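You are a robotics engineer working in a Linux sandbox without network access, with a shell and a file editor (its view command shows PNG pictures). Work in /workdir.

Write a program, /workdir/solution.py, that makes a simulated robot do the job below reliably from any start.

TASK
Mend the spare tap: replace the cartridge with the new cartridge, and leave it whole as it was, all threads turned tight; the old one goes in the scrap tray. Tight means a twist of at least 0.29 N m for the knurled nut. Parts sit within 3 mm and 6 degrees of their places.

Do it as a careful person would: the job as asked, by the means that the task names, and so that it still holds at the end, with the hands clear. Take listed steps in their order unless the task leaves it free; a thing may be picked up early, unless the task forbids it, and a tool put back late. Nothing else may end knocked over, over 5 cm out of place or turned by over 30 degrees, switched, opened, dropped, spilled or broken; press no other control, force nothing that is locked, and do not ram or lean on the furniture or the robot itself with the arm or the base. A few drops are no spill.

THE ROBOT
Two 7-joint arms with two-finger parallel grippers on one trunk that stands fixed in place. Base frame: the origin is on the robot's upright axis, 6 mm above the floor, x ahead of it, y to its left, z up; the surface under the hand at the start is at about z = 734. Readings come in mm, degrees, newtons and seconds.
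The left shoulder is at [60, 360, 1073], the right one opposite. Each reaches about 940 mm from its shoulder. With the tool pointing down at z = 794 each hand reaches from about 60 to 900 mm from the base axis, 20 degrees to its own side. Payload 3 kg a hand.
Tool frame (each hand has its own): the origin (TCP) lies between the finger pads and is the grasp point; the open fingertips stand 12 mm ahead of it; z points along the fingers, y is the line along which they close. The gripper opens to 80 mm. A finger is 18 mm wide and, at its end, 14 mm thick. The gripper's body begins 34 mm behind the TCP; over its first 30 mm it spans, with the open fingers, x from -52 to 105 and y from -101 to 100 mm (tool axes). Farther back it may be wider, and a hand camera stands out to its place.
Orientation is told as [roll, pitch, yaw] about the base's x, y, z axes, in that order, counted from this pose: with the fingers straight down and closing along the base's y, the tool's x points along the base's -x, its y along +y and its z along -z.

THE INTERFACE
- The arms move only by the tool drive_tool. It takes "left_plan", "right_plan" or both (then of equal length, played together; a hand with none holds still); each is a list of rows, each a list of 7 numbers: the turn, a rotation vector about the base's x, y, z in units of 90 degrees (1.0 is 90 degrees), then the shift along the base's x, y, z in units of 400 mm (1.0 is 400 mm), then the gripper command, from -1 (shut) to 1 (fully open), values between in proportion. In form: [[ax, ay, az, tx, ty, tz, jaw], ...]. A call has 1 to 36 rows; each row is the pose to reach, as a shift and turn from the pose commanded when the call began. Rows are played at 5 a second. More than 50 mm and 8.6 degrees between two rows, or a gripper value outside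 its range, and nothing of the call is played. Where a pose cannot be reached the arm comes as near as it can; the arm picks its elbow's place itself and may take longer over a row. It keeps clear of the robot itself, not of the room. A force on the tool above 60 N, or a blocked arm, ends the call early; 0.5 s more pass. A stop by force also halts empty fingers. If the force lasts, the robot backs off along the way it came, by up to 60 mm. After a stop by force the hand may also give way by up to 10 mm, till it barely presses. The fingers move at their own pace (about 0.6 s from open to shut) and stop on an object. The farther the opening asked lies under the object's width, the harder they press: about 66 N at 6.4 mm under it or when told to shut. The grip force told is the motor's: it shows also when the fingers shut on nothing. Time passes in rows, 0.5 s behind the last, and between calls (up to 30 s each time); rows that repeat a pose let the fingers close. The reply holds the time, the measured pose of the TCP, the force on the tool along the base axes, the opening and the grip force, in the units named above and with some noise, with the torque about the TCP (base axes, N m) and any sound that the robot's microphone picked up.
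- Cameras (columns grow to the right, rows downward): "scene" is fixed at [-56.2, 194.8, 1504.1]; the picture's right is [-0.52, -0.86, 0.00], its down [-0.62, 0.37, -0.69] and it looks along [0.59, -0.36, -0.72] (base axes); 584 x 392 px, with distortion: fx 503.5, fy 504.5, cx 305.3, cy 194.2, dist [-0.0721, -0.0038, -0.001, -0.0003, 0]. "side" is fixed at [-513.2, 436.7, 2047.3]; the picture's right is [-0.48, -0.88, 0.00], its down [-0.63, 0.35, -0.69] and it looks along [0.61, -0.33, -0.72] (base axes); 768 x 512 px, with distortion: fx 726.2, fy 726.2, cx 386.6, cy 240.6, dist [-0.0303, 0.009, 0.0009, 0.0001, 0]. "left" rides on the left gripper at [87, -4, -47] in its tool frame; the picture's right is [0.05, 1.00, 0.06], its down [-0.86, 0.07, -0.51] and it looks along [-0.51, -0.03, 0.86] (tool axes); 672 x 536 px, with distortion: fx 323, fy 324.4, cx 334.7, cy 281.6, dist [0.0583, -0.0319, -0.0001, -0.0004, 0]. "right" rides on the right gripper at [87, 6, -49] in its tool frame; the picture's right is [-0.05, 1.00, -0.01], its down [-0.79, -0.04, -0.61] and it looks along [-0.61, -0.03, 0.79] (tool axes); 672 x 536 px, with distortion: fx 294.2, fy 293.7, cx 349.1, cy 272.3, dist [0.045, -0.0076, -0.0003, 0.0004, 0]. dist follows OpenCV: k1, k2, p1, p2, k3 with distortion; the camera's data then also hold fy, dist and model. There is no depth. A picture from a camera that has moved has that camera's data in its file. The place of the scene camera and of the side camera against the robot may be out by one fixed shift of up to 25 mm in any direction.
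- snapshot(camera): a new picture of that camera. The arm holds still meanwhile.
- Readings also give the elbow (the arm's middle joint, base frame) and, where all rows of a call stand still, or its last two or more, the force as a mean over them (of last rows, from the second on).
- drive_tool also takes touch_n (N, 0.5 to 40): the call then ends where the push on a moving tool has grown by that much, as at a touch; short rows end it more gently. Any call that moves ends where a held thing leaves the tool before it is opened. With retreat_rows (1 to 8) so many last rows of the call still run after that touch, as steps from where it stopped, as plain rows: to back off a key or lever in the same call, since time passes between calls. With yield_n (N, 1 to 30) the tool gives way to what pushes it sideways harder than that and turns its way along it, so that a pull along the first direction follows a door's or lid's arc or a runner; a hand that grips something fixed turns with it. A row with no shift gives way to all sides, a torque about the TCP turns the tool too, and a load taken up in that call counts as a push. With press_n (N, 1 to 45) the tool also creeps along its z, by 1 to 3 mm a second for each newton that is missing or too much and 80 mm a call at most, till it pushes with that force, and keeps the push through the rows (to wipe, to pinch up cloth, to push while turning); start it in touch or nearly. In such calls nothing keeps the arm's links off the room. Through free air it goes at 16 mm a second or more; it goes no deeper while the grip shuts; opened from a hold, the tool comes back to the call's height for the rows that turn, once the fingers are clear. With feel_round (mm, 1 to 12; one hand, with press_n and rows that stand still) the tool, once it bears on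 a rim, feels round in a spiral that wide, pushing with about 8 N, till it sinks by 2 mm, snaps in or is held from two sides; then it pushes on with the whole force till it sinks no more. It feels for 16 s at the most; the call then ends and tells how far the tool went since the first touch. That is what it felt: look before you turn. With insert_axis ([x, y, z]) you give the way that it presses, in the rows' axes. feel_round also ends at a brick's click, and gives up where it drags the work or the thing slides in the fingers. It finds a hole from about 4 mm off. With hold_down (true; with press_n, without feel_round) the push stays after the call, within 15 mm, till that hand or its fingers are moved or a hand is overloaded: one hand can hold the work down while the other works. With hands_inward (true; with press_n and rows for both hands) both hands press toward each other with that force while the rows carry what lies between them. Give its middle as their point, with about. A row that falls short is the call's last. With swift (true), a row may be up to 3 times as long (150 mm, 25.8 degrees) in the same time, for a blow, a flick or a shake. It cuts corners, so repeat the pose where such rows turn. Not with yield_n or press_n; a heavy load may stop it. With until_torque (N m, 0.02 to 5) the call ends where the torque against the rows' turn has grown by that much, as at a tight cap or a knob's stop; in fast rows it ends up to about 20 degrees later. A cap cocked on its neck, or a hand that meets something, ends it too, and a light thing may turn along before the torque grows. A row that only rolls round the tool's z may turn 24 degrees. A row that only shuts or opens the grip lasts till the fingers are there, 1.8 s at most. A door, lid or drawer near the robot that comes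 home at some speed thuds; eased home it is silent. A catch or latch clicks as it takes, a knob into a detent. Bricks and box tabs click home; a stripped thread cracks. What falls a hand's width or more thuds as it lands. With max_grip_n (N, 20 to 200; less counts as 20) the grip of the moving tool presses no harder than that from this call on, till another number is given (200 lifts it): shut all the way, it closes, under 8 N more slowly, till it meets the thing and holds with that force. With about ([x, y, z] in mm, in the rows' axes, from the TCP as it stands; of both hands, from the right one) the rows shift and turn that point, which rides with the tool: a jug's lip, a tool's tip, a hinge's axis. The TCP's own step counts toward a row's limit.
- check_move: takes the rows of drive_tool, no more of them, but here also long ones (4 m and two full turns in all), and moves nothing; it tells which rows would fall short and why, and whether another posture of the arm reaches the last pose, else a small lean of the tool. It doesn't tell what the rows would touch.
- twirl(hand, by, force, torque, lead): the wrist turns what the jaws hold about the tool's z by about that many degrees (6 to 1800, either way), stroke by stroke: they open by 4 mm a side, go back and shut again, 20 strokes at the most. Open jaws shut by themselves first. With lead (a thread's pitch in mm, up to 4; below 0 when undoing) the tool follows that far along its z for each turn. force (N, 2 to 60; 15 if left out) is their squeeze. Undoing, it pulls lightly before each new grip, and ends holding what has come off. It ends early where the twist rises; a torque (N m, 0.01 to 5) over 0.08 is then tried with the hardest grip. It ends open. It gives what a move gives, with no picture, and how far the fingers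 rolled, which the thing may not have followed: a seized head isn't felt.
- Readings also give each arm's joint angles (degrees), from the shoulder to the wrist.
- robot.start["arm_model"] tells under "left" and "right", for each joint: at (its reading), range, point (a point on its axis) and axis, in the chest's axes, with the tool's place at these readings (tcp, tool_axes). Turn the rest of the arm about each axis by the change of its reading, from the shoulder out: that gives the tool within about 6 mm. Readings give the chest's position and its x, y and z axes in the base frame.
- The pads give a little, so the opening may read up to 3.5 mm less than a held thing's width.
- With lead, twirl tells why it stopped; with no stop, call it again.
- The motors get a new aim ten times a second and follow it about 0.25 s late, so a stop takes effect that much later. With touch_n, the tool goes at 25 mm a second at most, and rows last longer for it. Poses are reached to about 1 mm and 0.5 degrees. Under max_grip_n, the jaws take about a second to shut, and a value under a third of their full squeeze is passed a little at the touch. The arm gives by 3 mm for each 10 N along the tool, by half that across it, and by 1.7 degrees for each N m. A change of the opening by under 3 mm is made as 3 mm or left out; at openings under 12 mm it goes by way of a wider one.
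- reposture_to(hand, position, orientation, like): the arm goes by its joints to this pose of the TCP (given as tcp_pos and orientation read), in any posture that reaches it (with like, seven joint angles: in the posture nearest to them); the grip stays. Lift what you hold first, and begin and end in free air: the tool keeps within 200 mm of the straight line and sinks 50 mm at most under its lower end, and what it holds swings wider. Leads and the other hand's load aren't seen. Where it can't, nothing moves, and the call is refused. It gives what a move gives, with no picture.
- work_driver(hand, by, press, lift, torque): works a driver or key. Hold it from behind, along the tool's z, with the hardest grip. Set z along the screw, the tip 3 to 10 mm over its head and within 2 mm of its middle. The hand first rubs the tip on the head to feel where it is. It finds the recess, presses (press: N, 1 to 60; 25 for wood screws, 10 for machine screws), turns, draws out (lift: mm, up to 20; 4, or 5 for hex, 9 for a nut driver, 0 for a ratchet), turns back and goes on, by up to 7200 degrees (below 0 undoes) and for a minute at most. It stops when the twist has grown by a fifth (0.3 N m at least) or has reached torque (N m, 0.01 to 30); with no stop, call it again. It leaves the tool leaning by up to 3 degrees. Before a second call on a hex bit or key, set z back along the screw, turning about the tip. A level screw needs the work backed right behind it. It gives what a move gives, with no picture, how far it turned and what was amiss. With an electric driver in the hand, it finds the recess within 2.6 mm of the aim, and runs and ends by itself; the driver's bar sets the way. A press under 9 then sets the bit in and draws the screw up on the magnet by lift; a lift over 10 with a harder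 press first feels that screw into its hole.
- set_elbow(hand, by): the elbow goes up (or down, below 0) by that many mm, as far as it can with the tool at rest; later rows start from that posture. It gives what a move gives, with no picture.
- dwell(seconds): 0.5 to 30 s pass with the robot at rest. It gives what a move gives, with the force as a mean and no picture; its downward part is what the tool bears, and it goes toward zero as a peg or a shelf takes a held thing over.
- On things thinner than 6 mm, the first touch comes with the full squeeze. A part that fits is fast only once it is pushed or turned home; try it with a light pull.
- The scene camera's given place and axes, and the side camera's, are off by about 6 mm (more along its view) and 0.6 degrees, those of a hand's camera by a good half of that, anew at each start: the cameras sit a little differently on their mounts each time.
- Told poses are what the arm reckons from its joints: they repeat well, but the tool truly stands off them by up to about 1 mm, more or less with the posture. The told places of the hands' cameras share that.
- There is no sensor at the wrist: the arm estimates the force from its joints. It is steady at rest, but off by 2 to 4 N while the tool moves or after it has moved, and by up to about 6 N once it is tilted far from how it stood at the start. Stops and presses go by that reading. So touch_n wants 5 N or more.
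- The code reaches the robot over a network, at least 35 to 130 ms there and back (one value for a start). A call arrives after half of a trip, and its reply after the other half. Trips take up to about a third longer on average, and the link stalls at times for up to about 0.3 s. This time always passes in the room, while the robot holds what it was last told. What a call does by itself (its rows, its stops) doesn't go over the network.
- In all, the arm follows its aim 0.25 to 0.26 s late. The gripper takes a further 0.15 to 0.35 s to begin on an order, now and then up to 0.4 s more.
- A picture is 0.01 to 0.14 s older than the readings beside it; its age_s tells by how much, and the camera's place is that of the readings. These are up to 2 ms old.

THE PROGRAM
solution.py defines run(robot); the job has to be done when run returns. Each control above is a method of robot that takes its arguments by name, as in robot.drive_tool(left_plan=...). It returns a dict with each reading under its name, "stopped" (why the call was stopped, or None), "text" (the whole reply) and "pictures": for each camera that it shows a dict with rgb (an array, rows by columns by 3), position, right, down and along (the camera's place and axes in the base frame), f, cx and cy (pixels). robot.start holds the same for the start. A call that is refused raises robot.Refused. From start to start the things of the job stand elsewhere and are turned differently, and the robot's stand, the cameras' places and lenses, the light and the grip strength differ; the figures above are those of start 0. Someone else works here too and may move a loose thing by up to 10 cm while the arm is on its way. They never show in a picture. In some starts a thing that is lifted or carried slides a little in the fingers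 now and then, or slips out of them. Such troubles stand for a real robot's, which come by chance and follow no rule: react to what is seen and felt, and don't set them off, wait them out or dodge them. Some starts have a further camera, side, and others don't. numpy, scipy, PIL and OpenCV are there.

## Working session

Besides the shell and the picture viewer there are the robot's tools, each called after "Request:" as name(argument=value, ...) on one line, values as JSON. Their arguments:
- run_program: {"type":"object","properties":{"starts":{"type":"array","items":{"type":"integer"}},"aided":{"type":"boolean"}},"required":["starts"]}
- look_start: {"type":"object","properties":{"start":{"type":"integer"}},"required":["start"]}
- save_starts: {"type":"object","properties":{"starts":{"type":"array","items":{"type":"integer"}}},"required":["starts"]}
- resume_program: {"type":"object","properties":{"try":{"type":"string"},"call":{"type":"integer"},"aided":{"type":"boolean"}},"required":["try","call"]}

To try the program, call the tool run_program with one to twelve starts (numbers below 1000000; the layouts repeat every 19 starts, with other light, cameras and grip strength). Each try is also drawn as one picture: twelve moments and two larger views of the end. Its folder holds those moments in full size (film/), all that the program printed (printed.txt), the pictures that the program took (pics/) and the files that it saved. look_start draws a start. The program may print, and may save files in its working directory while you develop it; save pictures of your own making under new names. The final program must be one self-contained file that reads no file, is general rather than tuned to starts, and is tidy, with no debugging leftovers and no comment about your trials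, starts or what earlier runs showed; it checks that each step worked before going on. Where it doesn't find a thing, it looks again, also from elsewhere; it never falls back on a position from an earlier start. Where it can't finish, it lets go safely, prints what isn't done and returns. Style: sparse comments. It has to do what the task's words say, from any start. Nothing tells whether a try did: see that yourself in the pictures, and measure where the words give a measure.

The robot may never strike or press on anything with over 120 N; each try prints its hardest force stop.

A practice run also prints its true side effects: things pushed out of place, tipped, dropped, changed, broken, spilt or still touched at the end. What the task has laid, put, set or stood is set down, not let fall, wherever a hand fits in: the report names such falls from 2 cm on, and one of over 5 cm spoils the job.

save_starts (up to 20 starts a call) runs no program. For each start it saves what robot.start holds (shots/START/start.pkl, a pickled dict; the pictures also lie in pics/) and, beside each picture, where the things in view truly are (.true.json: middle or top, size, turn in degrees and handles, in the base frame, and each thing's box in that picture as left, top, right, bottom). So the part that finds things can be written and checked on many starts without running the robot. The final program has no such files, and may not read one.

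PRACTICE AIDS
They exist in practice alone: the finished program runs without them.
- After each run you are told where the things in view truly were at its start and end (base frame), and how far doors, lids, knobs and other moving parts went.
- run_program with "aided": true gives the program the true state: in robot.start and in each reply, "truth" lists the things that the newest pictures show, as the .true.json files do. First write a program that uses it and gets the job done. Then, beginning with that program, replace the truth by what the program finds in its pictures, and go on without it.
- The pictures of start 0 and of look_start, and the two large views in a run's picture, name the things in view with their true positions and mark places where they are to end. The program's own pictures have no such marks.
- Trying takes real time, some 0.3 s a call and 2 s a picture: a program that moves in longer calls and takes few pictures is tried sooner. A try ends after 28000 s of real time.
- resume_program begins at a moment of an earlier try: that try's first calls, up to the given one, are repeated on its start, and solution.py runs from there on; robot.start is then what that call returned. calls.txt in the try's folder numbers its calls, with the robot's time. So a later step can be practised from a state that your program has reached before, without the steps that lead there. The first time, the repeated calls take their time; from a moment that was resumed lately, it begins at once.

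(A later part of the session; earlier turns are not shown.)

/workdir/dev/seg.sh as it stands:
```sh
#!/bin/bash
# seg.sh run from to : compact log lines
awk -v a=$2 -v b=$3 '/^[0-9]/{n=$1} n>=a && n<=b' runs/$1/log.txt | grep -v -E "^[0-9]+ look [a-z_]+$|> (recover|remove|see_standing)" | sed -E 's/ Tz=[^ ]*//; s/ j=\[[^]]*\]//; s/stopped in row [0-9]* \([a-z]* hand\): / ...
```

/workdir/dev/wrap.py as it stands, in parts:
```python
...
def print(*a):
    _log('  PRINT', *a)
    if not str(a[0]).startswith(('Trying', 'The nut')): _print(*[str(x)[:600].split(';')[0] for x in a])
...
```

```bash
cd /workdir; cp -r src dev/old/src5; python3 dev/ev.py runs/027_* | cut -c1-150
```

```text
== runs/027_start42
76 ** DROP dome park [61, -47, 155]
107 find(1) dome = <[555,-35,737] y0 s0.34> TRUE [556,-35,762] y-54 t0
244 shifted new TRUE [572,73,776] y-130 t0
== runs/027_start45
53 ** DROP handle park [-5, 28, 157]
79 find(1) handle = <[424,459,771] y-108 t176 s0.39> TRUE [413,427,759] y-109 t176
187 ** DROP old park [28, -132, 91]
225 find(2) old = <[455,-11,766] y74 t82 s0.32> TRUE [448,-49,770] y73 t80
246 shifted old TRUE [470,-26,786] y15 t0
267 !! pick new ('it slipped out of the fingers') TRUE [578,122,782] y3 t0
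298 find(1) new = <[579,122,744] y93 s0.45> TRUE [578,122,782] y3 t0
371 !! pick nut ('the fingers did not close on it') TRUE [600,5,762] y-13 t0
383 find(1) nut = <[600,6,744] y0 s0.65> TRUE [600,5,762] y-13 t0
479 !! shift handle ('it slipped out of the fingers') TRUE [411,429,759] y-109 t176
521 find(3) handle = <[421,461,771] y-108 t176 s0.40> TRUE [411,429,759] y-109 t176
527 find(1) handle = <[421,461,771] y-108 t176 s0.38> TRUE [411,429,759] y-109 t176
546 !! park None ('the left arm was stopped on its way')
569 find(1) handle = <[407,284,764] y155 t90 s0.37> TRUE [408,248,759] y153 t90
595 shifted handle TRUE [357,2,760] y-152 t0
603 find(1) handle = <[327,-13,744] y-151 s0.53> TRUE [357,2,760] y-152 t0
== runs/027_start46
51 !! park ('it slipped out of the fingers')
75 find(1) handle = <[525,-57,745] y8 s0.64> TRUE [490,-62,764] y8 t0
83 !! take_off dome ('it slipped out of the fingers') TRUE [579,63,858] y6 t0
236 shifted new TRUE [487,-3,787] y159 t0
301 !! put_on ('it slipped out of the fingers')
329 find(1) nut = <[405,198,745] y0 s0.35> TRUE [407,197,766] y172 t180
393 !! put_on ('it did not go on')
486 !! find nut ('it was not found') TRUE [575,59,889] y-145 t173
536 !! inspect nut ('the left arm was stopped on its way') TRUE [575,59,889] y-145 t173
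865 find(10) nut = <[482,-67,771] y98 t87 s0.23> TRUE [575,59,889] y-145 t173
1045 !! shift nut ('the fingers did not close on it') TRUE [575,59,889] y-145 t173
== runs/027_start47
135 ** DROP nut park [60, 131, 91]
167 find(1) nut = <[530,279,773] y-180 t180 s0.50> TRUE [530,279,756] y169 t180
231 !! put_on ('it slipped out of the fingers')
260 find(1) new = <[621,57,734] y-142 s0.51> TRUE [620,59,778] y-54 t0
297 ** DROP ring put_on [59, 132, 137]
328 find(1) ring = <[549,240,734] y0 s0.32> TRUE [549,240,742] y-10 t180
338 !! shift ring ('the fingers met something') TRUE [549,240,742] y-10 t180
409 !! shift ring ('the fingers met something') TRUE [550,240,742] y-10 t180
== runs/027_start48
214 !! pick ring ('it was no longer there') TRUE [684,161,736] y-27 t0
224 find(1) ring = <[684,162,733] y0 s0.61> TRUE [684,161,736] y-27 t0
== runs/027_start49
131 ** DROP nut park [15, -110, 103]
163 find(1) nut = <[466,-193,732] y0 s0.54> TRUE [466,-193,749] y-158 t0
199 ** DROP old park [23, 41, 102]
246 find(3) old = <[551,53,749] y9 t90 s0.28> TRUE [587,61,749] y9 t90
270 shifted old TRUE [603,152,772] y-153 t0
== runs/027_start50
55 ** DROP handle park [2, 7, 149]
81 find(1) handle = <[550,203,760] y47 t176 s0.37> TRUE [572,228,748] y48 t174
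191 ** DROP old park [-7, 10, 100]
284 find(9) old = <[408,4,751] y32 t90 s0.26> TRUE [377,-15,752] y32 t90
293 !! shift old ('the fingers met something') TRUE [377,-15,752] y32 t90
345 find(5) old = <[408,4,751] y32 t90 s0.27> TRUE [377,-15,752] y32 t90
352 !! shift old ('the left arm was stopped on its way') TRUE [377,-15,752] y32 t90
383 find(3) old = <[408,4,752] y31 t88 s0.29> TRUE [377,-15,752] y32 t90
573 find(10) old = <[408,4,751] y32 t90 s0.26> TRUE [377,-15,752] y32 t90
747 find(7) old = <[407,4,753] y31 t88 s0.32> TRUE [377,-15,752] y32 t90
895 !! pick ring ('it was no longer there') TRUE [380,-170,739] y-45 t0
905 find(1) ring = <[381,-170,735] y0 s0.51> TRUE [380,-170,739] y-45 t0
1052 !! park None ('it slipped out of the fingers')
1088 find(2) handle = <[316,-211,735] y35 s0.48> TRUE [290,-229,750] y35 t0
1170 !! inspect old ('the left arm was stopped on its way') TRUE [377,-15,752] y32 t90
1194 find(2) old = <[408,4,751] y32 t90 s0.27> TRUE [377,-15,752] y32 t90
1628 find(6) old = <[407,4,753] y32 t88 s0.31> TRUE [377,-15,752] y32 t90
1740 !! shift old ('neither hand can get at it') TRUE [377,-15,752] y32 t90
== runs/027_start51
127 !! take_off nut ('it slipped out of the fingers') TRUE [461,54,832] y-41 t0
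146 ** DROP nut park [-66, 35, 150]
177 find(1) nut = <[419,231,768] y-180 t180 s0.46> TRUE [419,232,751] y115 t180
212 ** DROP old park [15, -90, 99]
243 find(1) old = <[475,-76,754] y-7 t82 s0.28> TRUE [469,-111,759] y-7 t81
267 shifted old TRUE [477,-83,774] y121 t0
287 ** DROP new put_on [16, 87, 32]
319 find(1) new = <[506,172,751] y124 t90 s0.48> TRUE [527,144,749] y124 t90
345 shifted new TRUE [349,-101,750] y51 t90
353 find(1) new = <[370,-73,751] y51 t90 s0.49> TRUE [349,-101,750] y51 t90
357 !! shift new ('the left arm was stopped on its way') TRUE [349,-101,750] y51 t90
390 shifted new TRUE [387,-83,770] y-120 t0
430 ** DROP ring put_on [-127, 69, 78]
464 find(1) ring = <[348,87,734] y0 s0.48> TRUE [349,88,738] y-44 t0
474 !! shift ring ('the fingers met something') TRUE [349,88,738] y-44 t0
526 !! park None ('it slipped out of the fingers')
556 find(1) ring = <[332,102,734] y0 s0.54> TRUE [333,104,740] y-4 t178
579 shifted ring TRUE [332,123,738] y-11 t180
632 shifted nut TRUE [299,221,756] y-142 t90
644 find(1) nut = <[285,209,756] y38 t90 s0.46> TRUE [299,221,756] y-142 t90
671 shifted nut TRUE [341,-38,751] y-80 t0
738 !! put_on ('it slipped out of the fingers')
777 find(2) dome = <[562,-37,759] y97 t90 s0.40> TRUE [559,-15,759] y97 t90
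785 find(1) dome = <[556,4,759] y-82 t90 s0.36> TRUE [559,-15,759] y97 t90
807 shifted dome TRUE [485,203,759] y-7 t90
815 find(1) dome = <[462,205,759] y-6 t90 s0.36> TRUE [485,203,759] y-7 t90
838 shifted dome TRUE [352,103,756] y-102 t0
```

```bash
cd /workdir && grep -H -E "stops so far|out of reach|blocked|force on the tool" runs/027_*/log.txt | grep -v -E "stops so far[^|]*N *([a-z]*:\[.*)?$" | sed -E 's/runs.027_start//; s/.log.txt//; s/ Tz=[^ ]*//; s/ t=[0-9.]*//; s/, /,/g; s/left hand out of reach,approached as far as the arm can: row [0-9]* //; s/stopped in row//' | cut -c1-235 | head -24; echo; grep -E "stops so far" runs/027_start50/log.txt | awk '{k=$0; sub(/.*stops so far/,"",k); sub(/ N.*/,"",k); if(k!=p){print; p=k}}' | sed -E 's/ Tz=[^ ]*//; s/ t=[0-9.]*//; s/ j=\[[^]]*\]//; s/, /,/g' | cut -c1-220
```

```text
45:546 l park p=[377.1,273.9,974.7] o=[-19.8,-20.0,6.4] F=[-2.1,1.0,-1.0] j=[-43,-79,63,174,90,77,-40] w=41.4 g=57 (row 6: joint 4 at its end (1 is at the should handle:[381,242,954] y-154 t108
46:536 l inspect p=[266.1,232.9,946.2] o=[-0.2,0.2,-131.4] F=[-0.8,-0.5,0.6] j=[-25,-98,69,174,70,100,-150] w=80.0 g=0 (row 10: joint 2,4 at its end (1 is at the s
46:631 l inspect p=[190.5,144.1,946.0] o=[0.2,0.3,85.0] F=[0.5,0.3,0.8] j=[108,-77,-63,174,-61,80,-173] w=80.0 g=0 (row 12: the arm would meet the robot's body;
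46:901 l inspect p=[172.5,147.8,947.2] o=[0.2,0.2,-32.0] F=[-0.7,-0.8,2.0] j=[6,-99,69,174,70,101,-21] w=80.0 g=0 (row 10: joint 2,4 at its end (1 is at the s
50:352 l lift p=[334.0,-42.2,813.0] o=[0.0,24.8,-147.6] F=[-2.8,1.7,1.8] j=[35,23,24,134,-57,42,-40] w=18.9 g=0 stops so far: 1,the hardest at 64 N  4 (left hand): the force on the tool passed its limit at 64 N (the readings are from a
50:391 l grasp p=[319.1,-42.5,787.1] o=[22.2,50.4,-130.2] F=[-3.0,-2.4,0.6] j=[62,30,10,130,-76,62,-5] w=19.4 g=0 stops so far: 1,the hardest at 64 N  3 (left hand): TOUCH
50:392 l grasp p=[319.3,-42.7,787.2] o=[22.6,50.5,-129.9] F=[-3.1,-1.0,1.2] j=[63,30,10,130,-76,62,-5] w=19.4 g=0 stops so far: 1,the hardest at 64 N  3 (left hand): TOUCH
50:482 l lift p=[356.9,-29.7,822.8] o=[0.1,-0.2,-147.7] F=[-0.6,1.6,5.5] j=[11,23,38,138,-31,27,-73] w=16.1 g=0 stops so far: 2,the hardest at 107 N  4 (left hand): the force on the tool passed its limit at 107 N (the readings are from
50:579 l lift p=[380.5,-13.7,816.7] o=[0.2,4.7,-147.8] F=[0.0,1.5,4.4] j=[24,21,23,138,-31,25,-74] w=42.7 g=0 stops so far: 3,the hardest at 107 N  4 (left hand): the force on the tool passed its limit at 60 N (the readings are from af
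50:675 l lift p=[369.2,-20.2,819.1] o=[0.5,15.4,32.2] F=[1.5,2.8,6.7] j=[9,24,37,137,1,28,75] w=19.6 g=0 stops so far: 4,the hardest at 107 N  4 (left hand): the force on the tool passed its limit at 69 N (the readings are from after t
50:757 l grasp p=[321.0,-49.8,782.6] o=[0.9,58.3,-147.7] F=[-4.1,-2.8,-0.7] j=[73,35,1,123,-64,67,-22] w=19.6 g=0 stops so far: 4,the hardest at 107 N  4 (left hand): TOUCH
50:758 l grasp p=[321.1,-49.9,782.3] o=[1.6,58.4,-147.2] F=[-2.0,-1.2,0.1] j=[73,35,1,123,-65,67,-22] w=19.6 g=0 stops so far: 4,the hardest at 107 N  3 (left hand): TOUCH
50:858 l grasp p=[382.0,-15.6,815.9] o=[-1.4,-4.9,32.1] F=[-0.7,0.6,6.2] j=[18,22,28,137,-37,25,110] w=43.8 g=0 stops so far: 4,the hardest at 107 N  2 (left hand): TOUCH
50:859 l grasp p=[382.7,-16.3,815.9] o=[-1.2,-5.0,32.0] F=[2.3,-2.0,4.2] j=[18,22,28,137,-37,26,110] w=44.0 g=1 stops so far: 4,the hardest at 107 N  3 (left hand): TOUCH
50:883 l put_on p=[467.9,-54.7,861.9] o=[0.0,0.2,-4.2] F=[1.7,-0.6,3.6] j=[69,26,-23,120,16,38,30] w=8.4 g=30 stops so far: 4,the hardest at 107 N  13 (left hand): TOUCH new:[466,-54,834] y-4 t0
50:920 l put_on p=[468.8,-54.4,847.7] o=[-0.1,0.1,-5.0] F=[-0.2,-0.7,3.1] j=[65,27,-19,120,15,36,30] w=31.7 g=30 stops so far: 4,the hardest at 107 N  18 (left hand): TOUCH ring:[468,-54,838] y-4 t0
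50:942 l put_on p=[467.7,-56.0,849.4] o=[0.1,-0.3,27.4] F=[0.3,-0.1,2.3] j=[67,27,-22,120,16,36,62] w=44.0 g=30 stops so far: 4,the hardest at 107 N  22 (left hand): TOUCH nut:[468,-56,838] y-103 t0
50:946 l put_on p=[467.6,-54.6,845.5] o=[-0.2,0.0,27.9] F=[1.1,-0.4,3.3] j=[67,27,-21,120,16,35,62] w=44.0 g=30 stops so far: 4,the hardest at 107 N  5 (left hand): TOUCH nut:[468,-54,834] y-103 t0
50:976 l screw_on p=[468.3,-54.2,840.6] o=[0.0,0.3,-132.6] F=[0.2,0.2,1.8] j=[34,26,12,120,-10,34,-80] w=44.0 g=29 stops so far: 4,the hardest at 107 N  21 (left hand): the torque grew by the amount asked nut:[468,-54,829] y-138 t0
50:1010 l put_on p=[468.6,-54.9,846.4] o=[0.3,-0.1,-4.2] F=[-0.4,-0.9,2.9] j=[48,25,-3,120,2,34,40] w=49.5 g=30 stops so far: 4,the hardest at 107 N  25 (left hand): TOUCH dome:[468,-55,833] y-4 t0
50:1052 l park p=[442.4,-203.9,836.9] o=[4.0,60.0,-164.8] F=[-2.4,-0.2,2.2] j=[32,54,44,99,-104,83,-42] w=28.8 g=0 heard: thud stops so far: 4,the hardest at 107 N  5 (left hand): the held thing left the tool handle:[288,-235,749] y36 
50:1108 l put_on p=[469.0,-54.9,887.2] o=[0.2,0.0,-21.3] F=[0.2,0.5,2.7] j=[46,21,0,120,0,39,24] w=38.7 g=30 stops so far: 4,the hardest at 107 N  6 (left hand): TOUCH new:[467,-54,834] y-4 t1 handle:[437,-53,883] y-3 t2
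50:1112 l put_on p=[468.3,-54.0,875.6] o=[-0.1,0.0,-24.1] F=[0.5,1.0,2.2] j=[45,22,0,121,0,38,21] w=38.7 g=30 stops so far: 4,the hardest at 107 N  8 (left hand): TOUCH new:[467,-54,834] y-4 t0 handle:[437,-51,872] y-6 t1
50:1203 l grasp p=[324.7,-49.2,796.3] o=[-0.1,39.8,-147.6] F=[-3.3,-1.7,1.7] j=[54,27,13,129,-62,53,-30] w=19.6 g=0 stops so far: 4,the hardest at 107 N  3 (left hand): TOUCH

352 l lift p=[334.0,-42.2,813.0] o=[0.0,24.8,-147.6] F=[-2.8,1.7,1.8] w=18.9 g=0 stops so far: 1,the hardest at 64 N stopped in row 4 (left hand): the force on the tool passed its limit at 64 N (the readings are from aft
482 l lift p=[356.9,-29.7,822.8] o=[0.1,-0.2,-147.7] F=[-0.6,1.6,5.5] w=16.1 g=0 stops so far: 2,the hardest at 107 N stopped in row 4 (left hand): the force on the tool passed its limit at 107 N (the readings are from a
579 l lift p=[380.5,-13.7,816.7] o=[0.2,4.7,-147.8] F=[0.0,1.5,4.4] w=42.7 g=0 stops so far: 3,the hardest at 107 N stopped in row 4 (left hand): the force on the tool passed its limit at 60 N (the readings are from afte
675 l lift p=[369.2,-20.2,819.1] o=[0.5,15.4,32.2] F=[1.5,2.8,6.7] w=19.6 g=0 stops so far: 4,the hardest at 107 N stopped in row 4 (left hand): the force on the tool passed its limit at 69 N (the readings are from after
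1342 l grasp p=[331.4,-46.0,808.8] o=[-0.7,-30.9,32.8] F=[-3.4,-2.4,4.3] w=19.1 g=0 stops so far: 5,the hardest at 107 N stopped in row 2 (left hand): the force on the tool passed its limit at 70 N (the readings are from
1422 l lift p=[335.0,-42.1,813.5] o=[0.3,25.1,-147.7] F=[-3.2,-2.6,5.2] w=16.3 g=0 stops so far: 6,the hardest at 107 N stopped in row 4 (left hand): the force on the tool passed its limit at 98 N (the readings are from 
1520 r grasp p=[330.0,-43.1,808.8] o=[-0.5,-30.9,32.3] F=[-0.1,0.3,5.1] w=19.8 g=0 right hand out of reach,approached as far as the arm can: row 2 (row 2: joint 6 at its end (1 is at the shoul stops so far: 7,the hardest
```

```bash
cd /workdir && dev/seg.sh 027_start51 209 216 170; dev/seg.sh 027_start51 250 267 170 | grep -E "old|hold"; echo; dev/seg.sh 027_start45 238 246 170 | grep -E "old|hold"; echo; for s in 42 46; do grep -E -B12 -m1 "> shift  new" runs/027_start$s/log.txt >/dev/null; awk '/> find  new/{f=1} f&&/rib_con|> find|clamp/{print} /> shift  new/{exit}' runs/027_start$s/log.txt | sed -E 's/ Tz=.*w=/ w=/; s/ t=[0-9.]*//; s/, /,/g; s/\[4\.[0-9]*,[^]]*\]//' | cut -c1-140; done; python3 - <<'E'
import re
for s,n in (('42',215),('46',205)):
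    T={}
    for l in open(f'/workdir/runs/027_start{s}/log.txt'):
        m=re.match(r'\d+',l)
        if m and int(m[0])>n: break
        for a,c in re.findall(r'(\w+):(\[[^\]]*\] y-?\d+)',l): T[a]=c
    print(T)
E
```

```text
 > measure_hold = old<[0.4,0.0,-61.4] y-0.1 s0.32>
 > take_off old <[461.2,53.2,797.6] y5.7 s0.31> = 
211 l park p=[461.3,53.6,896.1] o=[0.1,0.1,5.7] F=[-0.3,-1.9,-0.8] w=8.5 g=31
212 l park p=[476.1,-37.6,895.9] o=[-0.1,-0.3,3.6] F=[0.5,0.1,-0.4] w=8.5 g=31 old:[474,-37,870] y4 t0
 ** DROP old park [15.4,-90.8,99.7]
213 l park p=[475.7,-37.2,896.6] o=[-0.9,-0.6,3.7] F=[0.7,-0.8,0.0] w=8.5 g=31 old:[474,-37,871] y4 t1
214 l park p=[481.5,-70.8,896.0] o=[-0.9,-0.5,3.2] F=[0.1,-0.5,0.3] w=22.4 g=0 old:[469,-111,759] y-7 t81
215 l park p=[481.6,-71.0,896.1] o=[0.1,-0.2,2.8] F=[1.4,-0.7,0.3] w=0.0 g=22
 !! park Mishap('DROP')
 PRINT Trying to take off the old: DROP.
216 l recover p=[481.6,-71.0,896.1] o=[0.1,-0.2,2.8] F=[1.4,-0.6,0.4] w=15.0 g=0
253 l grasp p=[470.3,-116.4,772.3] o=[0.0,41.9,-96.8] F=[0.9,-1.2,1.5] w=42.8 g=0 TOUCH old:[469,-110,759] y-8 t81 tray:[484,-84,746] y-8 t0
254 l grasp p=[470.6,-109.5,764.1] o=[0.4,41.5,-97.1] F=[-0.8,-0.5,2.7] w=42.8 g=0 old:[468,-110,759] y-8 t81 tray:[483,-84,746] y-8 t0
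255 l clamp p=[470.7,-109.5,764.2] o=[0.4,41.5,-97.1] F=[-0.8,-0.5,2.7] w=34.0 g=31 old:[470,-110,759] y-11 t81
256 l lift p=[466.2,-144.9,805.3] o=[0.3,41.6,-97.1] F=[-0.4,0.3,-0.1] w=34.0 g=31 old:[466,-145,800] y-11 t81
258 l park p=[466.6,-145.5,876.0] o=[0.3,41.5,-97.1] F=[-1.7,-1.3,1.2] w=34.0 g=31 old:[467,-145,871] y-11 t81
259 l park p=[466.0,-145.7,876.6] o=[0.0,-0.1,-97.5] F=[1.1,-1.1,-2.6] w=34.0 g=31 old:[465,-149,873] y-9 t40
260 l park p=[474.3,-83.8,875.9] o=[0.1,0.0,31.3] F=[1.8,0.2,1.2] w=34.0 g=31 old:[477,-81,872] y120 t40
261 l park p=[474.1,-84.3,876.2] o=[0.0,-36.3,31.5] F=[0.6,-1.5,1.6] w=34.0 g=31 old:[478,-81,875] y121 t3
262 l park p=[474.2,-83.7,824.5] o=[0.1,-36.2,31.5] F=[0.5,-0.8,0.7] w=34.0 g=31 old:[478,-81,823] y121 t3
263 l set_down p=[473.7,-84.3,794.0] o=[0.1,-36.2,31.5] F=[-0.2,-1.3,2.8] w=34.0 g=31 old:[478,-81,793] y121 t3
 > measure_hold = old<[-18.9,1.7,-30.9] y89.6 t40 s0.34>
265 l set_down p=[474.3,-84.6,775.4] o=[0.1,-36.2,31.5] F=[1.4,-1.0,3.9] w=34.0 g=31 TOUCH old:[478,-81,774] y121 t3
266 l release p=[474.2,-84.7,775.4] o=[0.1,-36.2,31.5] F=[1.4,-1.1,3.2] w=54.1 g=0 old:[477,-83,774] y121 t0
 > shift old = 

238 l park p=[443.7,-118.3,924.8] o=[0.1,0.1,-113.7] F=[-1.2,-0.2,-0.9] w=7.9 g=57 old:[450,-104,895] y68 t41
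239 l park p=[477.4,-23.4,924.7] o=[-0.1,0.2,-167.0] F=[-1.3,-0.1,-0.2] w=7.9 g=57 old:[493,-20,895] y14 t42
240 l park p=[477.7,-24.0,924.9] o=[0.2,-40.0,-167.2] F=[-2.9,0.0,-2.8] w=7.9 g=58 old:[470,-26,892] y15 t1
241 l park p=[477.2,-23.4,868.8] o=[0.0,-39.9,-167.1] F=[-1.1,-0.4,-2.1] w=7.9 g=57 old:[470,-25,836] y15 t2
242 l set_down p=[477.1,-23.8,839.5] o=[0.0,-39.8,-167.1] F=[-1.1,0.9,-1.8] w=7.9 g=57 old:[470,-26,806] y15 t2
243 look measure_hold old:[470,-26,807] y15 t2
 > measure_hold = old<[-42.2,0.2,-56.6] y168.1 t40 s0.25>
244 l set_down p=[478.2,-24.2,819.3] o=[0.0,-39.9,-167.1] F=[-0.6,0.2,-0.9] w=7.9 g=57 TOUCH old:[471,-26,786] y14 t2
245 l release p=[477.3,-24.0,819.3] o=[0.0,-39.9,-167.1] F=[-0.8,0.2,-0.4] w=31.0 g=0 old:[470,-26,786] y15 t0
 > shift old = 

  > find  new cartridge = <[544.3,132.5,737.3] y145.1 s0.52> 
  > rib_contrast  <[544.2,131.7,737.3] y145.1 s0.53> 0.98  = -0.19 
  > rib_contrast  <[544.5,132.2,737.3] y-124.9 s0.51> 0.98  = 1.05 
232 l clamp p=[543.7,132.8,802.0] o=[-0.2,-4.9,175.1] F=[2.0,-0.1,0.5] w=12.1 g=37 new:[545,134,776] y-129 t0
  > find  new cartridge = <[533.6,195.3,745.8] y-155.6 s0.45> 
  > rib_contrast  <[534.5,195.7,745.8] y-155.6 s0.63> 1.07  = -0.16 
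  > rib_contrast  <[533.9,195.7,745.8] y-65.6 s0.61> 1.07  = -0.21 
  > rib_contrast  <[533.9,195.4,745.8] y24.4 s0.52> 1.07  = 0.80 
224 l clamp p=[533.2,195.6,816.5] o=[0.4,-20.2,-95.5] F=[-0.1,0.0,0.4] w=13.1 g=50 new:[532,195,787] y27 t0
{'handle': '[630, 21, 755] y-173', 'nut': '[398, -109, 756] y116', 'old': '[498, -143, 780] y1', 'dome': '[556, -35, 762] y-54', 'ring': '[362, 109, 743] y-57'}
{'handle': '[490, -62, 764] y8', 'nut': '[467, 196, 766] y27', 'old': '[597, -61, 791] y-18', 'dome': '[630, 195, 772] y33', 'ring': '[504, -120, 751] y-105', 'tray': '[601, -63, 758] y-14'}
```

```bash
cd /workdir && wc -l src/*.py && cat src/b_hand.py
```

```text
  517 src/a_vision.py
  169 src/b_hand.py
  167 src/c_bench.py
  629 src/d_job.py
 1482 total


class Stuck(Exception):
    """The job can't go on."""


class Mishap(Exception):
    """A step went wrong and may be tried again after a fresh look."""


PLUMB = (0.0, 0.0)
FINGERTIPS = 11.9
PLAY, TIGHT_PLAY = 22, 11  # by how much the jaws open wider than what they take


class Hand:
    """One arm, moved by absolute poses [x, y, z, yaw, pitch, roll]; the yaw isn't wrapped."""
    REACH = 775.0

    def __init__(self, robot, side):
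        self.robot, self.side, self.reply = robot, side, robot.start
        self.sign = 1 if side == 'left' else -1
        self.shoulder = np.array([60.0, 360.0 * self.sign])
        self.mount = np.zeros(6)
        self.aim = np.zeros(6)
        self.aim = self.reached
        self.lean, self.jaw = PLUMB, min(self.opening, 80.0)
        self.sounds = ''

    def read(self, name):
        return np.array(self.reply[f'{self.side}_{name}'], float)

    @property
    def reached(self):
        roll, pitch, yaw = self.read('orientation')
        return np.r_[self.pos, self.aim[3] + wrap(yaw - self.aim[3]), pitch, roll]

    @property
    def pos(self):
        return self.read('tcp_pos')

    @property
    def rot(self):
        return turned(*self.reached[3:])

    @property
    def yaw(self):
        return self.aim[3]

    @property
    def opening(self):
        return float(self.read('opening'))

    @property
    def push(self):
        return self.read('wrist_force')[2]

    @property
    def twist(self):
        return self.read('ft_torque')[2]

    def spare_reach(self, xy):
        return self.REACH - apart(xy, self.shoulder)

    def within_reach(self, xy, spare=0.0):
        out = np.asarray(xy)[:2] - self.shoulder
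        return self.shoulder + out * min(1, (self.REACH - spare) / np.linalg.norm(out))

    def yaw_range(self, xy):
        middle = bearing(np.asarray(xy)[:2] - self.shoulder) - 47 * self.sign
        return middle - 145, middle + 145

    def nearest_yaw(self, xy, yaw):
        """The direction within the wrist's range at that place that comes nearest."""
        low, high = self.yaw_range(xy)
        return np.clip((low + high) / 2 + wrap(yaw - (low + high) / 2), low, high)

    def can_face(self, xy, yaw):
        return abs(wrap(self.nearest_yaw(xy, yaw) - yaw)) < 0.1

    def plan(self, poses):
        spins = Rotation.from_euler('ZYX', poses[:, 3:], degrees=True) * Rotation.from_matrix(turned(*self.aim[3:]).T)
        rows = np.column_stack([spins.as_rotvec(degrees=True) / 90, (poses - self.aim)[:, :3] / 400,
                                np.full(len(poses), self.jaw / 40 - 1)])
        return {self.side + '_plan': rows.tolist()}

    def can_reach(self, tcp, yaw, lean):
        goal = np.r_[tcp, yaw, lean]
        above = np.r_[at(tcp, max(self.aim[2], tcp[2] + 150)), yaw, lean]
        poses = np.vstack([np.linspace(self.aim, above, 9)[1:], goal])
        return 'fall short' not in self.robot.check_move(**self.plan(poses))['text']

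    def move(self, xy=None, z=None, yaw=None, lean=None, jaw=None, step=35.0, hold=0, **options):
        """Goes there in a straight line; False if the robot stopped short."""
        self.lean = self.lean if lean is None else lean
        self.jaw = self.jaw if jaw is None else min(jaw, 80.0)
        goal = np.r_[(self.aim if xy is None else xy)[:2], self.aim[2] if z is None else z,
                     self.yaw if yaw is None else yaw, self.lean]
        while True:
            way = goal - self.aim
            count = int(np.ceil(max(np.linalg.norm(way[:3]) / step, abs(way[3:]).sum() / 8, 1)))
            shares = np.minimum(np.arange(1, count + hold + 1) / count, 1)[:36]
            shares = shares[shares * abs(way[3:]).sum() < 170]
            self.reply = self.robot.drive_tool(**self.plan(self.aim + shares[:, None] * way), **options)
            text = self.reply['text']
            self.sounds += ''.join(line for line in text.splitlines() if 'heard' in line)
            if self.reply['stopped'] or 'out of reach' in text:
                self.aim = self.reached
                if 'left the tool' in text:
                    raise Mishap('it slipped out of the fingers')
                return False
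            self.aim = self.aim + shares[-1] * way
            if shares[-1] == 1:
                return True

    def go(self, *pose, **options):
        if not self.move(*pose, **options):
            raise Mishap(f'the {self.side} arm was stopped on its way')

    def settle(self, tcp, yaw, **options):
        """Goes to a pose in free air and takes out what the arm falls short by."""
        for _ in range(3):
            self.go(tcp, tcp[2], yaw, hold=1, **options)
            miss = abs(self.reached - self.aim)
            if miss[:2].max() < 0.45 and miss[2] < 1 and miss[3:].max() < 0.45:
                break
            self.aim = self.reached

    def back_off(self, by, **options):
        goal = self.aim[:3] + by * turned(*self.aim[3:])[:, 2]
        return self.move(goal, goal[2], **options)

    def unwind(self):
        """Brings the elbow back over the arm; it creeps aside as the wrist turns to and fro."""
        like = self.read('joint angles')
        if abs(like[2]) > 40:
            like[[0, 1, 2, 4]] = -self.sign * bearing(self.pos[:2] - self.shoulder), 0, 0, 0
            self.go(z=self.aim[2] + 60)
            with suppress(self.robot.Refused):
                self.reply = self.robot.reposture_to(hand=self.side, position=self.aim[:3].tolist(),
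                                                     orientation=wrap(self.aim[:2:-1]).tolist(), like=like.tolist())
                self.aim = self.reached

    def look(self):
        return View(self.robot.snapshot(camera=self.side)['pictures'][self.side], self.mount)

    def stow(self):
        self.move(z=max(self.aim[2], 1080))
        self.move((330, 540 * self.sign), 1150, 0, PLUMB, jaw=80, step=45)


def gripper_boxes(opening):
    """Lower and upper corners of pads, fingers, body, camera and wrist, with x the way the hand faces and z up."""
    spans = ((-9, 9, opening / 2 + 15, -12, 6), (-11, 11, opening / 2 + 27, 6, 34), (-22, 22, 103, 34, 60),
             (-33, 33, 103, 60, 100), (-105, 52, 21, 44, 56), (-116, 52, 21, 56, 100), (-65, 65, 103, 100, 300))
    return np.array([((back, -half, low), (front, half, high)) for back, front, half, low, high in spans], np.float32)


def clearance(obstacles, tcps, rot, opening):
    """The least gap between the gripper and some points, for each place of the TCP."""
    x, y, z = (np.float32(obstacles @ axis) - np.float32(np.atleast_2d(tcps) @ axis)[:, None] for axis in rot.T)
    gaps = [reduce(np.maximum, (low[0] - x, x - high[0], abs(y) - high[1], low[2] - z, z - high[2])).min(1)
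            for low, high in gripper_boxes(opening)]
    return np.min(gaps, 0)


def gripper_bottom(ups, opening):
    """The height of the gripper's lowest corner over the TCP, for each vertical given in its axes."""
    return (gripper_boxes(opening) * np.reshape(ups, (-1, 1, 1, 3))).min(2).sum(2).min(1)
```

```bash
cd /workdir && cat src/d_job.py | head -330
```

```text
SEEN, SURE = 0.22, 0.27
NUDGES = ((0, 0, 0), (-1.1, 0, -2.5), (1.1, 0, 2.5), (0, 1, 0), (0, -1, 0), (-2.2, 0, 0), (2.2, 0, 0),
          (-1, -1, 2.5), (1, 1, -2.5), (-1, 1, 0), (1, -1, 0), (0, 0, 5), (0, 0, -5))


class Job:
    def __init__(self, robot):
        self.fitter, self.helper = Hand(robot, 'left'), Hand(robot, 'right')
        self.hand = self.fitter
        self.bench, self.before = None, []
        self.held = self.hold = self.width = None
        self.laid, self.tried = set(), []
        self.seats = {}
        self.offsets = [0.0]  # how far ahead of the tap's axis the camera saw the parts that were lifted off it

    # Getting about

    def use(self, hand):
        if hand is not self.hand:
            self.hand.stow()
            self.hand = hand

    def safe_height(self, path):
        rots = [turned(*pose[3:]) for pose in path]
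        lows = [gripper_bottom(rot[2], 80)[0] for rot in rots] + [self.base(rot)[2] for rot in rots if self.held]
        least = self.bench.stack(self.held)[:, 2].max() + 14 - min(lows)
        if not self.held:
            least = max(least, self.bench.level(HUB_TOP) + 35)
        obstacles = self.bench.obstacles(self.held)
        for height in least + np.arange(0, 180, 15):
            if all(clearance(obstacles, at(pose, height), rot, 80)[0] > 8 for pose, rot in zip(path, rots)):
                break
        return height

    def fly(self, xy, yaw, z=None, lean=PLUMB, jaw=None):
        """Rises clear of everything, crosses over upright and then takes the given lean and height."""
        hand, step = self.hand, 22 if self.held else 40
        goal = np.r_[at(xy, hand.aim[2]), yaw, lean]
        corners = [hand.aim, np.r_[hand.aim[:4], PLUMB], np.r_[goal[:4], PLUMB], goal]
        height = self.safe_height(np.vstack([np.linspace(a, b, 12) for a, b in zip(corners, corners[1:])]))
        z = height if z is None else z
        if abs(goal - hand.aim).max() > 8:
            if hand.aim[2] < height - 1:
                hand.go(z=height, step=25)
            if hand.lean != PLUMB:
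                hand.go(lean=PLUMB)
            hand.unwind()
            if z < height - 1 or lean != PLUMB:
                hand.go(xy, height, yaw, PLUMB, jaw, step)
            if lean != PLUMB:
                hand.go(lean=lean)
        hand.go(xy, z, yaw, lean, jaw, step, hold=1)

    # Looking

    def look_at(self, xy, yaw=None, z=None):
        hand = self.hand
        xy = hand.within_reach(xy, 15)
        self.fly(xy, hand.nearest_yaw(xy, hand.yaw if yaw is None else yaw), z)
        return hand.look()

    def look_round(self, xy, count, z=None):
        low, high = self.hand.yaw_range(xy)
        yaws = np.linspace(low + 25, high - 25, count)
        order = 1 if abs(yaws[0] - self.hand.yaw) < abs(yaws[-1] - self.hand.yaw) else -1
        return [self.look_at(xy, yaw, z) for yaw in yaws[::order]][::order]

    def overview(self):
        self.use(self.fitter)
        self.hand.go(z=self.bench.level(0) + 300, jaw=80)
        return self.look_round(self.bench.tap.pos, 4, self.bench.level(0) + 300)

    def sweeps(self):
        """Rows of pictures from high over the table."""
        for x, ys in ((430, (260, 130, 0, -130)), (560, (-130, 0, 130, 260)), (300, (390, 190, -10, -210))):
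            self.hand.move(z=max(self.hand.aim[2], 1080), jaw=80)
            views = []
            for y in ys:
                self.hand.move((x, y), 1080, 0, step=45, hold=1)
                views.append(self.hand.look())
            yield views

    def survey(self):
        self.helper.stow()
        self.before = []
        for views in self.sweeps():
            self.before.append(views)
            table = table_height(point_cloud(views))
            ahead = np.mean([view.eye for view in views], 0) + 200 * X
            guesses = [] if table is None else likely_handles(views, at(ahead, table))
            if any(self.find_tap(guess.pos) for guess in guesses[:3]):
                return self.map_table(views)
        raise Stuck('the tap was not found')

    def find_tap(self, guess):
        """Looks at the handle from several sides, which also shows how the camera sits on the hand."""
        hand = self.hand
        top = guess + HANDLE.height * Z
        hand.move(hand.within_reach(top, 30), top[2] + 135, 0, step=45, hold=1)
        views = [hand.look()]
        hub = search(HANDLE.core, 1, views, all_round(Pose(guess, np.eye(3)), 30, 60), 20, 14, [Z])
        if hub.score < 0.42 or hand.spare_reach(guess) < 0:
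            return False
        sights = [views[0].project(hub.pos + HANDLE.height * Z)]
        ray = views[0].rays(sights[0])[0]
        top = views[0].eye + ray * (top[2] - views[0].eye[2]) / ray[2]
        low, high = hand.yaw_range(top)
        for yaw, rise in ((low + 130, 110), (low + 20, 110), (low + 70, 50), (high - 130, 45), (high - 20, 45), (0, 42)):
            hand.go(top, top[2] + rise, yaw, hold=1)
            view = hand.look()
            seen = search(HANDLE.core, 1, [view], [Pose(top - HANDLE.height * Z, hub.rot)], 14, 12)
            if seen.score > 0.35:
                views.append(view)
                sights.append(view.project(seen.pos + HANDLE.height * Z))
                top = self.adjust_camera(views, sights, top)
        if len(views) < 5:
            return False

        hand.settle(top + 32 * Z, 0, jaw=0)
        hand.go(hold=3)
        for _ in range(3):
            if hand.move(z=top[2] - 2, step=1.6, touch_n=6):
                raise Stuck('the handle was not where it was seen')
            if hand.pos[2] < top[2] + 22:
                break
        top = self.adjust_camera(views, sights, at(top, hand.pos[2] - FINGERTIPS), felt=True)
        hand.go(z=top[2] + 40)
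        hand.go(jaw=80)

        fits = []
        for scale in 1 + spread(0.14, 0.008):
            foot = Pose(top - scale * HUB_TOP * Z, hub.rot)
            fits += [(agreement(PLATE, scale, views, foot.pos, start.rot)[0], scale, start)
                     for start in all_round(foot, 1, 12)]
        _, scale, plate = max(fits, key=lambda fit: fit[0])
        plate = refine(PLATE, scale, views, plate, [Z], [Z])
        scale = (top[2] - plate.pos[2] - scale * PLATE_TOP) / (HUB_TOP - PLATE_TOP)
        handle = top - scale * HANDLE.height * Z
        rot = max((turned(plate.yaw + quarter) for quarter in (0, 90, 180, 270)),
                  key=lambda rot: agreement(HANDLE.shape, scale, views, handle, rot)[0])
        self.bench = Bench(Pose(top - scale * HUB_TOP * Z, rot), scale)
        return plate.score > SEEN

    def adjust_camera(self, views, sights, point, felt=False):
        mount = self.hand.mount

        def misses(x):
            mount[:] = x[:6]
            seen = [view.project(x[6:]) - sight for view, sight in zip(views, sights)]
            return np.r_[np.ravel(seen), 0.13 * x[:3], 1.6 * x[3:6], (5 if felt else 0.02) * (x[8] - point[2])]

        def slopes(x):
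            return np.column_stack([(misses(x + d) - misses(x - d)) / 0.2 for d in 0.1 * np.eye(9)])

        best = least_squares(misses, np.r_[mount, point], slopes, loss='soft_l1').x
        mount[:] = best[:6]
        return best[6:]

    def map_table(self, views):
        bench = self.bench
        self.before.insert(0, self.overview())
        views = views + self.before[0]
        bench.neutral, bench.mat, bench.room = mat_round(views, bench.tap, bench.scale)
        self.find_tray(chain([views], self.sweeps()))
        starts = [Pose(at(spot, bench.level(0)), np.eye(3)) for spot in blue_spots(views, bench.tap.pos, bench.neutral)]
        bench.places[NEW] = search(NEW.core, bench.scale, views, starts + [bench.tap], 20)
        bench.note_surroundings(views)

    def find_tray(self, looks):
        """One picture may confirm the tray's place; a new place takes several."""
        bench = self.bench
        for views in looks:
            tray = see_tray(views, bench.tap.pos, bench.neutral)
            if tray.score > SURE and (len(views) > 1 or apart(tray.pos, bench.tray.pos) < 8):
                bench.tray = tray
                return
        raise Mishap('the scrap tray was not found')

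    def tray_looks(self):
        yield [self.hand.look()]
        yield self.look_round(self.bench.tray.pos, 3)
        yield self.look_round(self.bench.tap.pos, 4, self.bench.level(0) + 300)

    def on_tap(self, part):
        """The part's pose if it is seen on the tap's axis."""
        self.use(self.fitter)
        bench, start, views = self.bench, self.bench.seat(part), []
        start.pos[2] += 10
        z = bench.level(max(part.seat + part.height + 12, STEM_TOP)) + 24
        for turn in (0, -50, 40):
            views.append(self.look_at(start.pos, start.yaw + turn, z))
            pose = search(part.shape, bench.scale, views, [start], 0, 14)
            score = refine(part.shape, bench.scale, views, pose).score
            if score > SURE:
                return pose
        askew = see_askew(part, bench.scale, views, start)
        if askew.score > max(SURE, 1.25 * score):
            return askew
        return pose if score > (SEEN if part in CARTRIDGES else 0.9 * SURE) else None

    def find(self, part):
        self.use(self.fitter)
        best = Pose(self.bench.tap.pos, np.eye(3))
        for pose in self.sightings(part):
            best = finest([best, pose])
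            if best.score > SURE:
                break
        if best.score < SEEN:
            raise Mishap('it was not found')
        self.bench.places[part] = best
        return best

    def sightings(self, part):
        """Looks for a part where it was left, round about there, and then all over the table."""
        last = self.bench.places.get(part)
        if last and last.tilt < 25:
            yield see_standing(part, self.bench.scale, [self.look_at(last.pos, last.yaw)], self.bench.stood(last), 18)
        if last:
            yield self.inspect(part, last.place(self.bench.scale * part.middle))
        for spot in self.suspects(part):
            if self.hand.spare_reach(spot) > -150:
                with suppress(Mishap):
                    yield self.inspect(part, spot)

    def inspect(self, part, spot):
        bench, views = self.bench, self.look_round(spot, 3)
        poses = [see_standing(part, bench.scale, views, Pose(bench.floors(spot)[0], np.eye(3)), 96),
                 see_part(part, bench.scale, views, bench.floors(spot))]
        for pose in poses:
            barrel = pose.place(bench.scale * (part.middle + hoop(8, -8)))
            blue = max(blueness(view, barrel, bench.neutral) for view in views) > 0.25
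            if part in CARTRIDGES and blue != (part is NEW):
                pose.score = 0.0
            elif bench.taken(part, pose):
                pose.score /= 2
        return finest(poses)

    def suspects(self, part):
        bench = self.bench
        looks = chain([self.overview()], self.sweeps())
        if part is NEW:
            for views in looks:
                yield from blue_spots(views, bench.tap.pos, bench.neutral)[:2]
        known = [bench.stack(part), bench.seat(HANDLE).place(bench.scale * HANDLE.bulk), *bench.loose(part)]
        for before, views in zip(self.before, looks):
            yield from changed_spots(before, views, bench.tap.pos + part.middle, known)

    def find_rib(self):
        """Looks at the sides of the square stem in turn, till the rib faces the camera."""
        bench, pose = self.bench, self.bench.places[NEW]
        yaws = pose.yaw + np.array([0, 90, 180, 270])
        contrasts = np.array([0.0 if self.hand.can_face(pose.pos, yaw) else 0.3 for yaw in yaws])
        for k in np.flatnonzero(contrasts == 0):
            if contrasts.max() < 0.55:
                view = self.look_at(pose.pos, yaws[k])
                seen = search(NEW.core, bench.scale, [view], [Pose(pose.pos, turned(yaws[k]))], 6)
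                if seen.score < SEEN:
                    raise Mishap('it was no longer there')
                contrasts[k] = rib_contrast(view, seen, bench.scale, bench.neutral)
        bench.places[NEW] = Pose(pose.pos, turned(yaws[contrasts.argmax()]))

    # Holding

    def base(self, rot):
        return self.bench.base(self.held, self.hold, rot)

    @property
    def foot(self):
        return self.hand.pos + self.base(self.hand.rot)

    @property
    def load(self):
        return Pose(self.hand.pos + self.hand.rot @ self.hold.pos, self.hand.rot @ self.hold.rot)

    @load.setter
    def load(self, pose):
        self.hold = Pose((pose.pos - self.hand.pos) @ self.hand.rot, self.hand.rot.T @ pose.rot, pose.score)

    @property
    def gripping(self):
        return -3.5 < self.hand.opening - self.width * self.bench.scale < 4

    def clamp(self, part):
        self.hand.move(jaw=0, hold=6 if part.squeeze < 200 else 4, max_grip_n=part.squeeze)
        if not self.gripping:
            self.hand.move(hold=5)
        if not self.gripping:
            raise Mishap('the fingers did not close on it')

    def grasp(self, part, pose, tcp, yaw, width=None, play=PLAY):
        """Comes down along the fingers and takes the part."""
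        hand, self.width = self.hand, width or part.width
        back = turned(yaw, *hand.lean)[:, 2]
        hand.settle(tcp + back * ((hand.aim[:3] - tcp) @ back), yaw, jaw=self.bench.gape(self.width, play))
        if not any(hand.move(tcp, tcp[2], yaw, step=5, touch_n=force) or np.linalg.norm(hand.pos - tcp) < 2.5
                   for force in (8, 12)):
            raise Mishap('the fingers met something')
        self.clamp(part)
        self.held, self.load = part, pose
        self.bench.places.pop(part, None)
        self.laid.discard(part)

    def measure_hold(self):
        if not self.gripping:
            raise Mishap('it slipped out of the fingers')
        pose = see_held(self.held, self.bench.scale, self.hand.look(), self.load, self.hand.rot[:, 1])
        if pose.score > SEEN:
            self.load = pose

    def release(self):
        part, self.held = self.held, None
        self.hand.move(jaw=self.bench.gape(self.width), hold=4)
        if part in self.bench.places and self.hand.lean == PLUMB:
            self.shake_off(part)
        self.hand.back_off(45, step=12, hold=1)

    def shake_off(self, part):
        """Rocks the open hand if the part has followed a finger, till it stays behind."""
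        hand, pose = self.hand, self.bench.places[part]
        for _ in range(4):
            seen = search(part.core or part.shape, self.bench.scale, [hand.look()], [pose], 14)
            drift = (seen.pos - pose.pos) @ hand.rot[:, 1]
            if seen.score < SEEN or abs(drift) < 3:
                return
            pose.pos = seen.pos
            for pitch in (14, -14, 0):
                hand.move(lean=(pitch, 0), hold=1)
            hand.move(hand.aim[:3] + 5 * np.sign(drift) * hand.rot[:, 1], hold=1)
```

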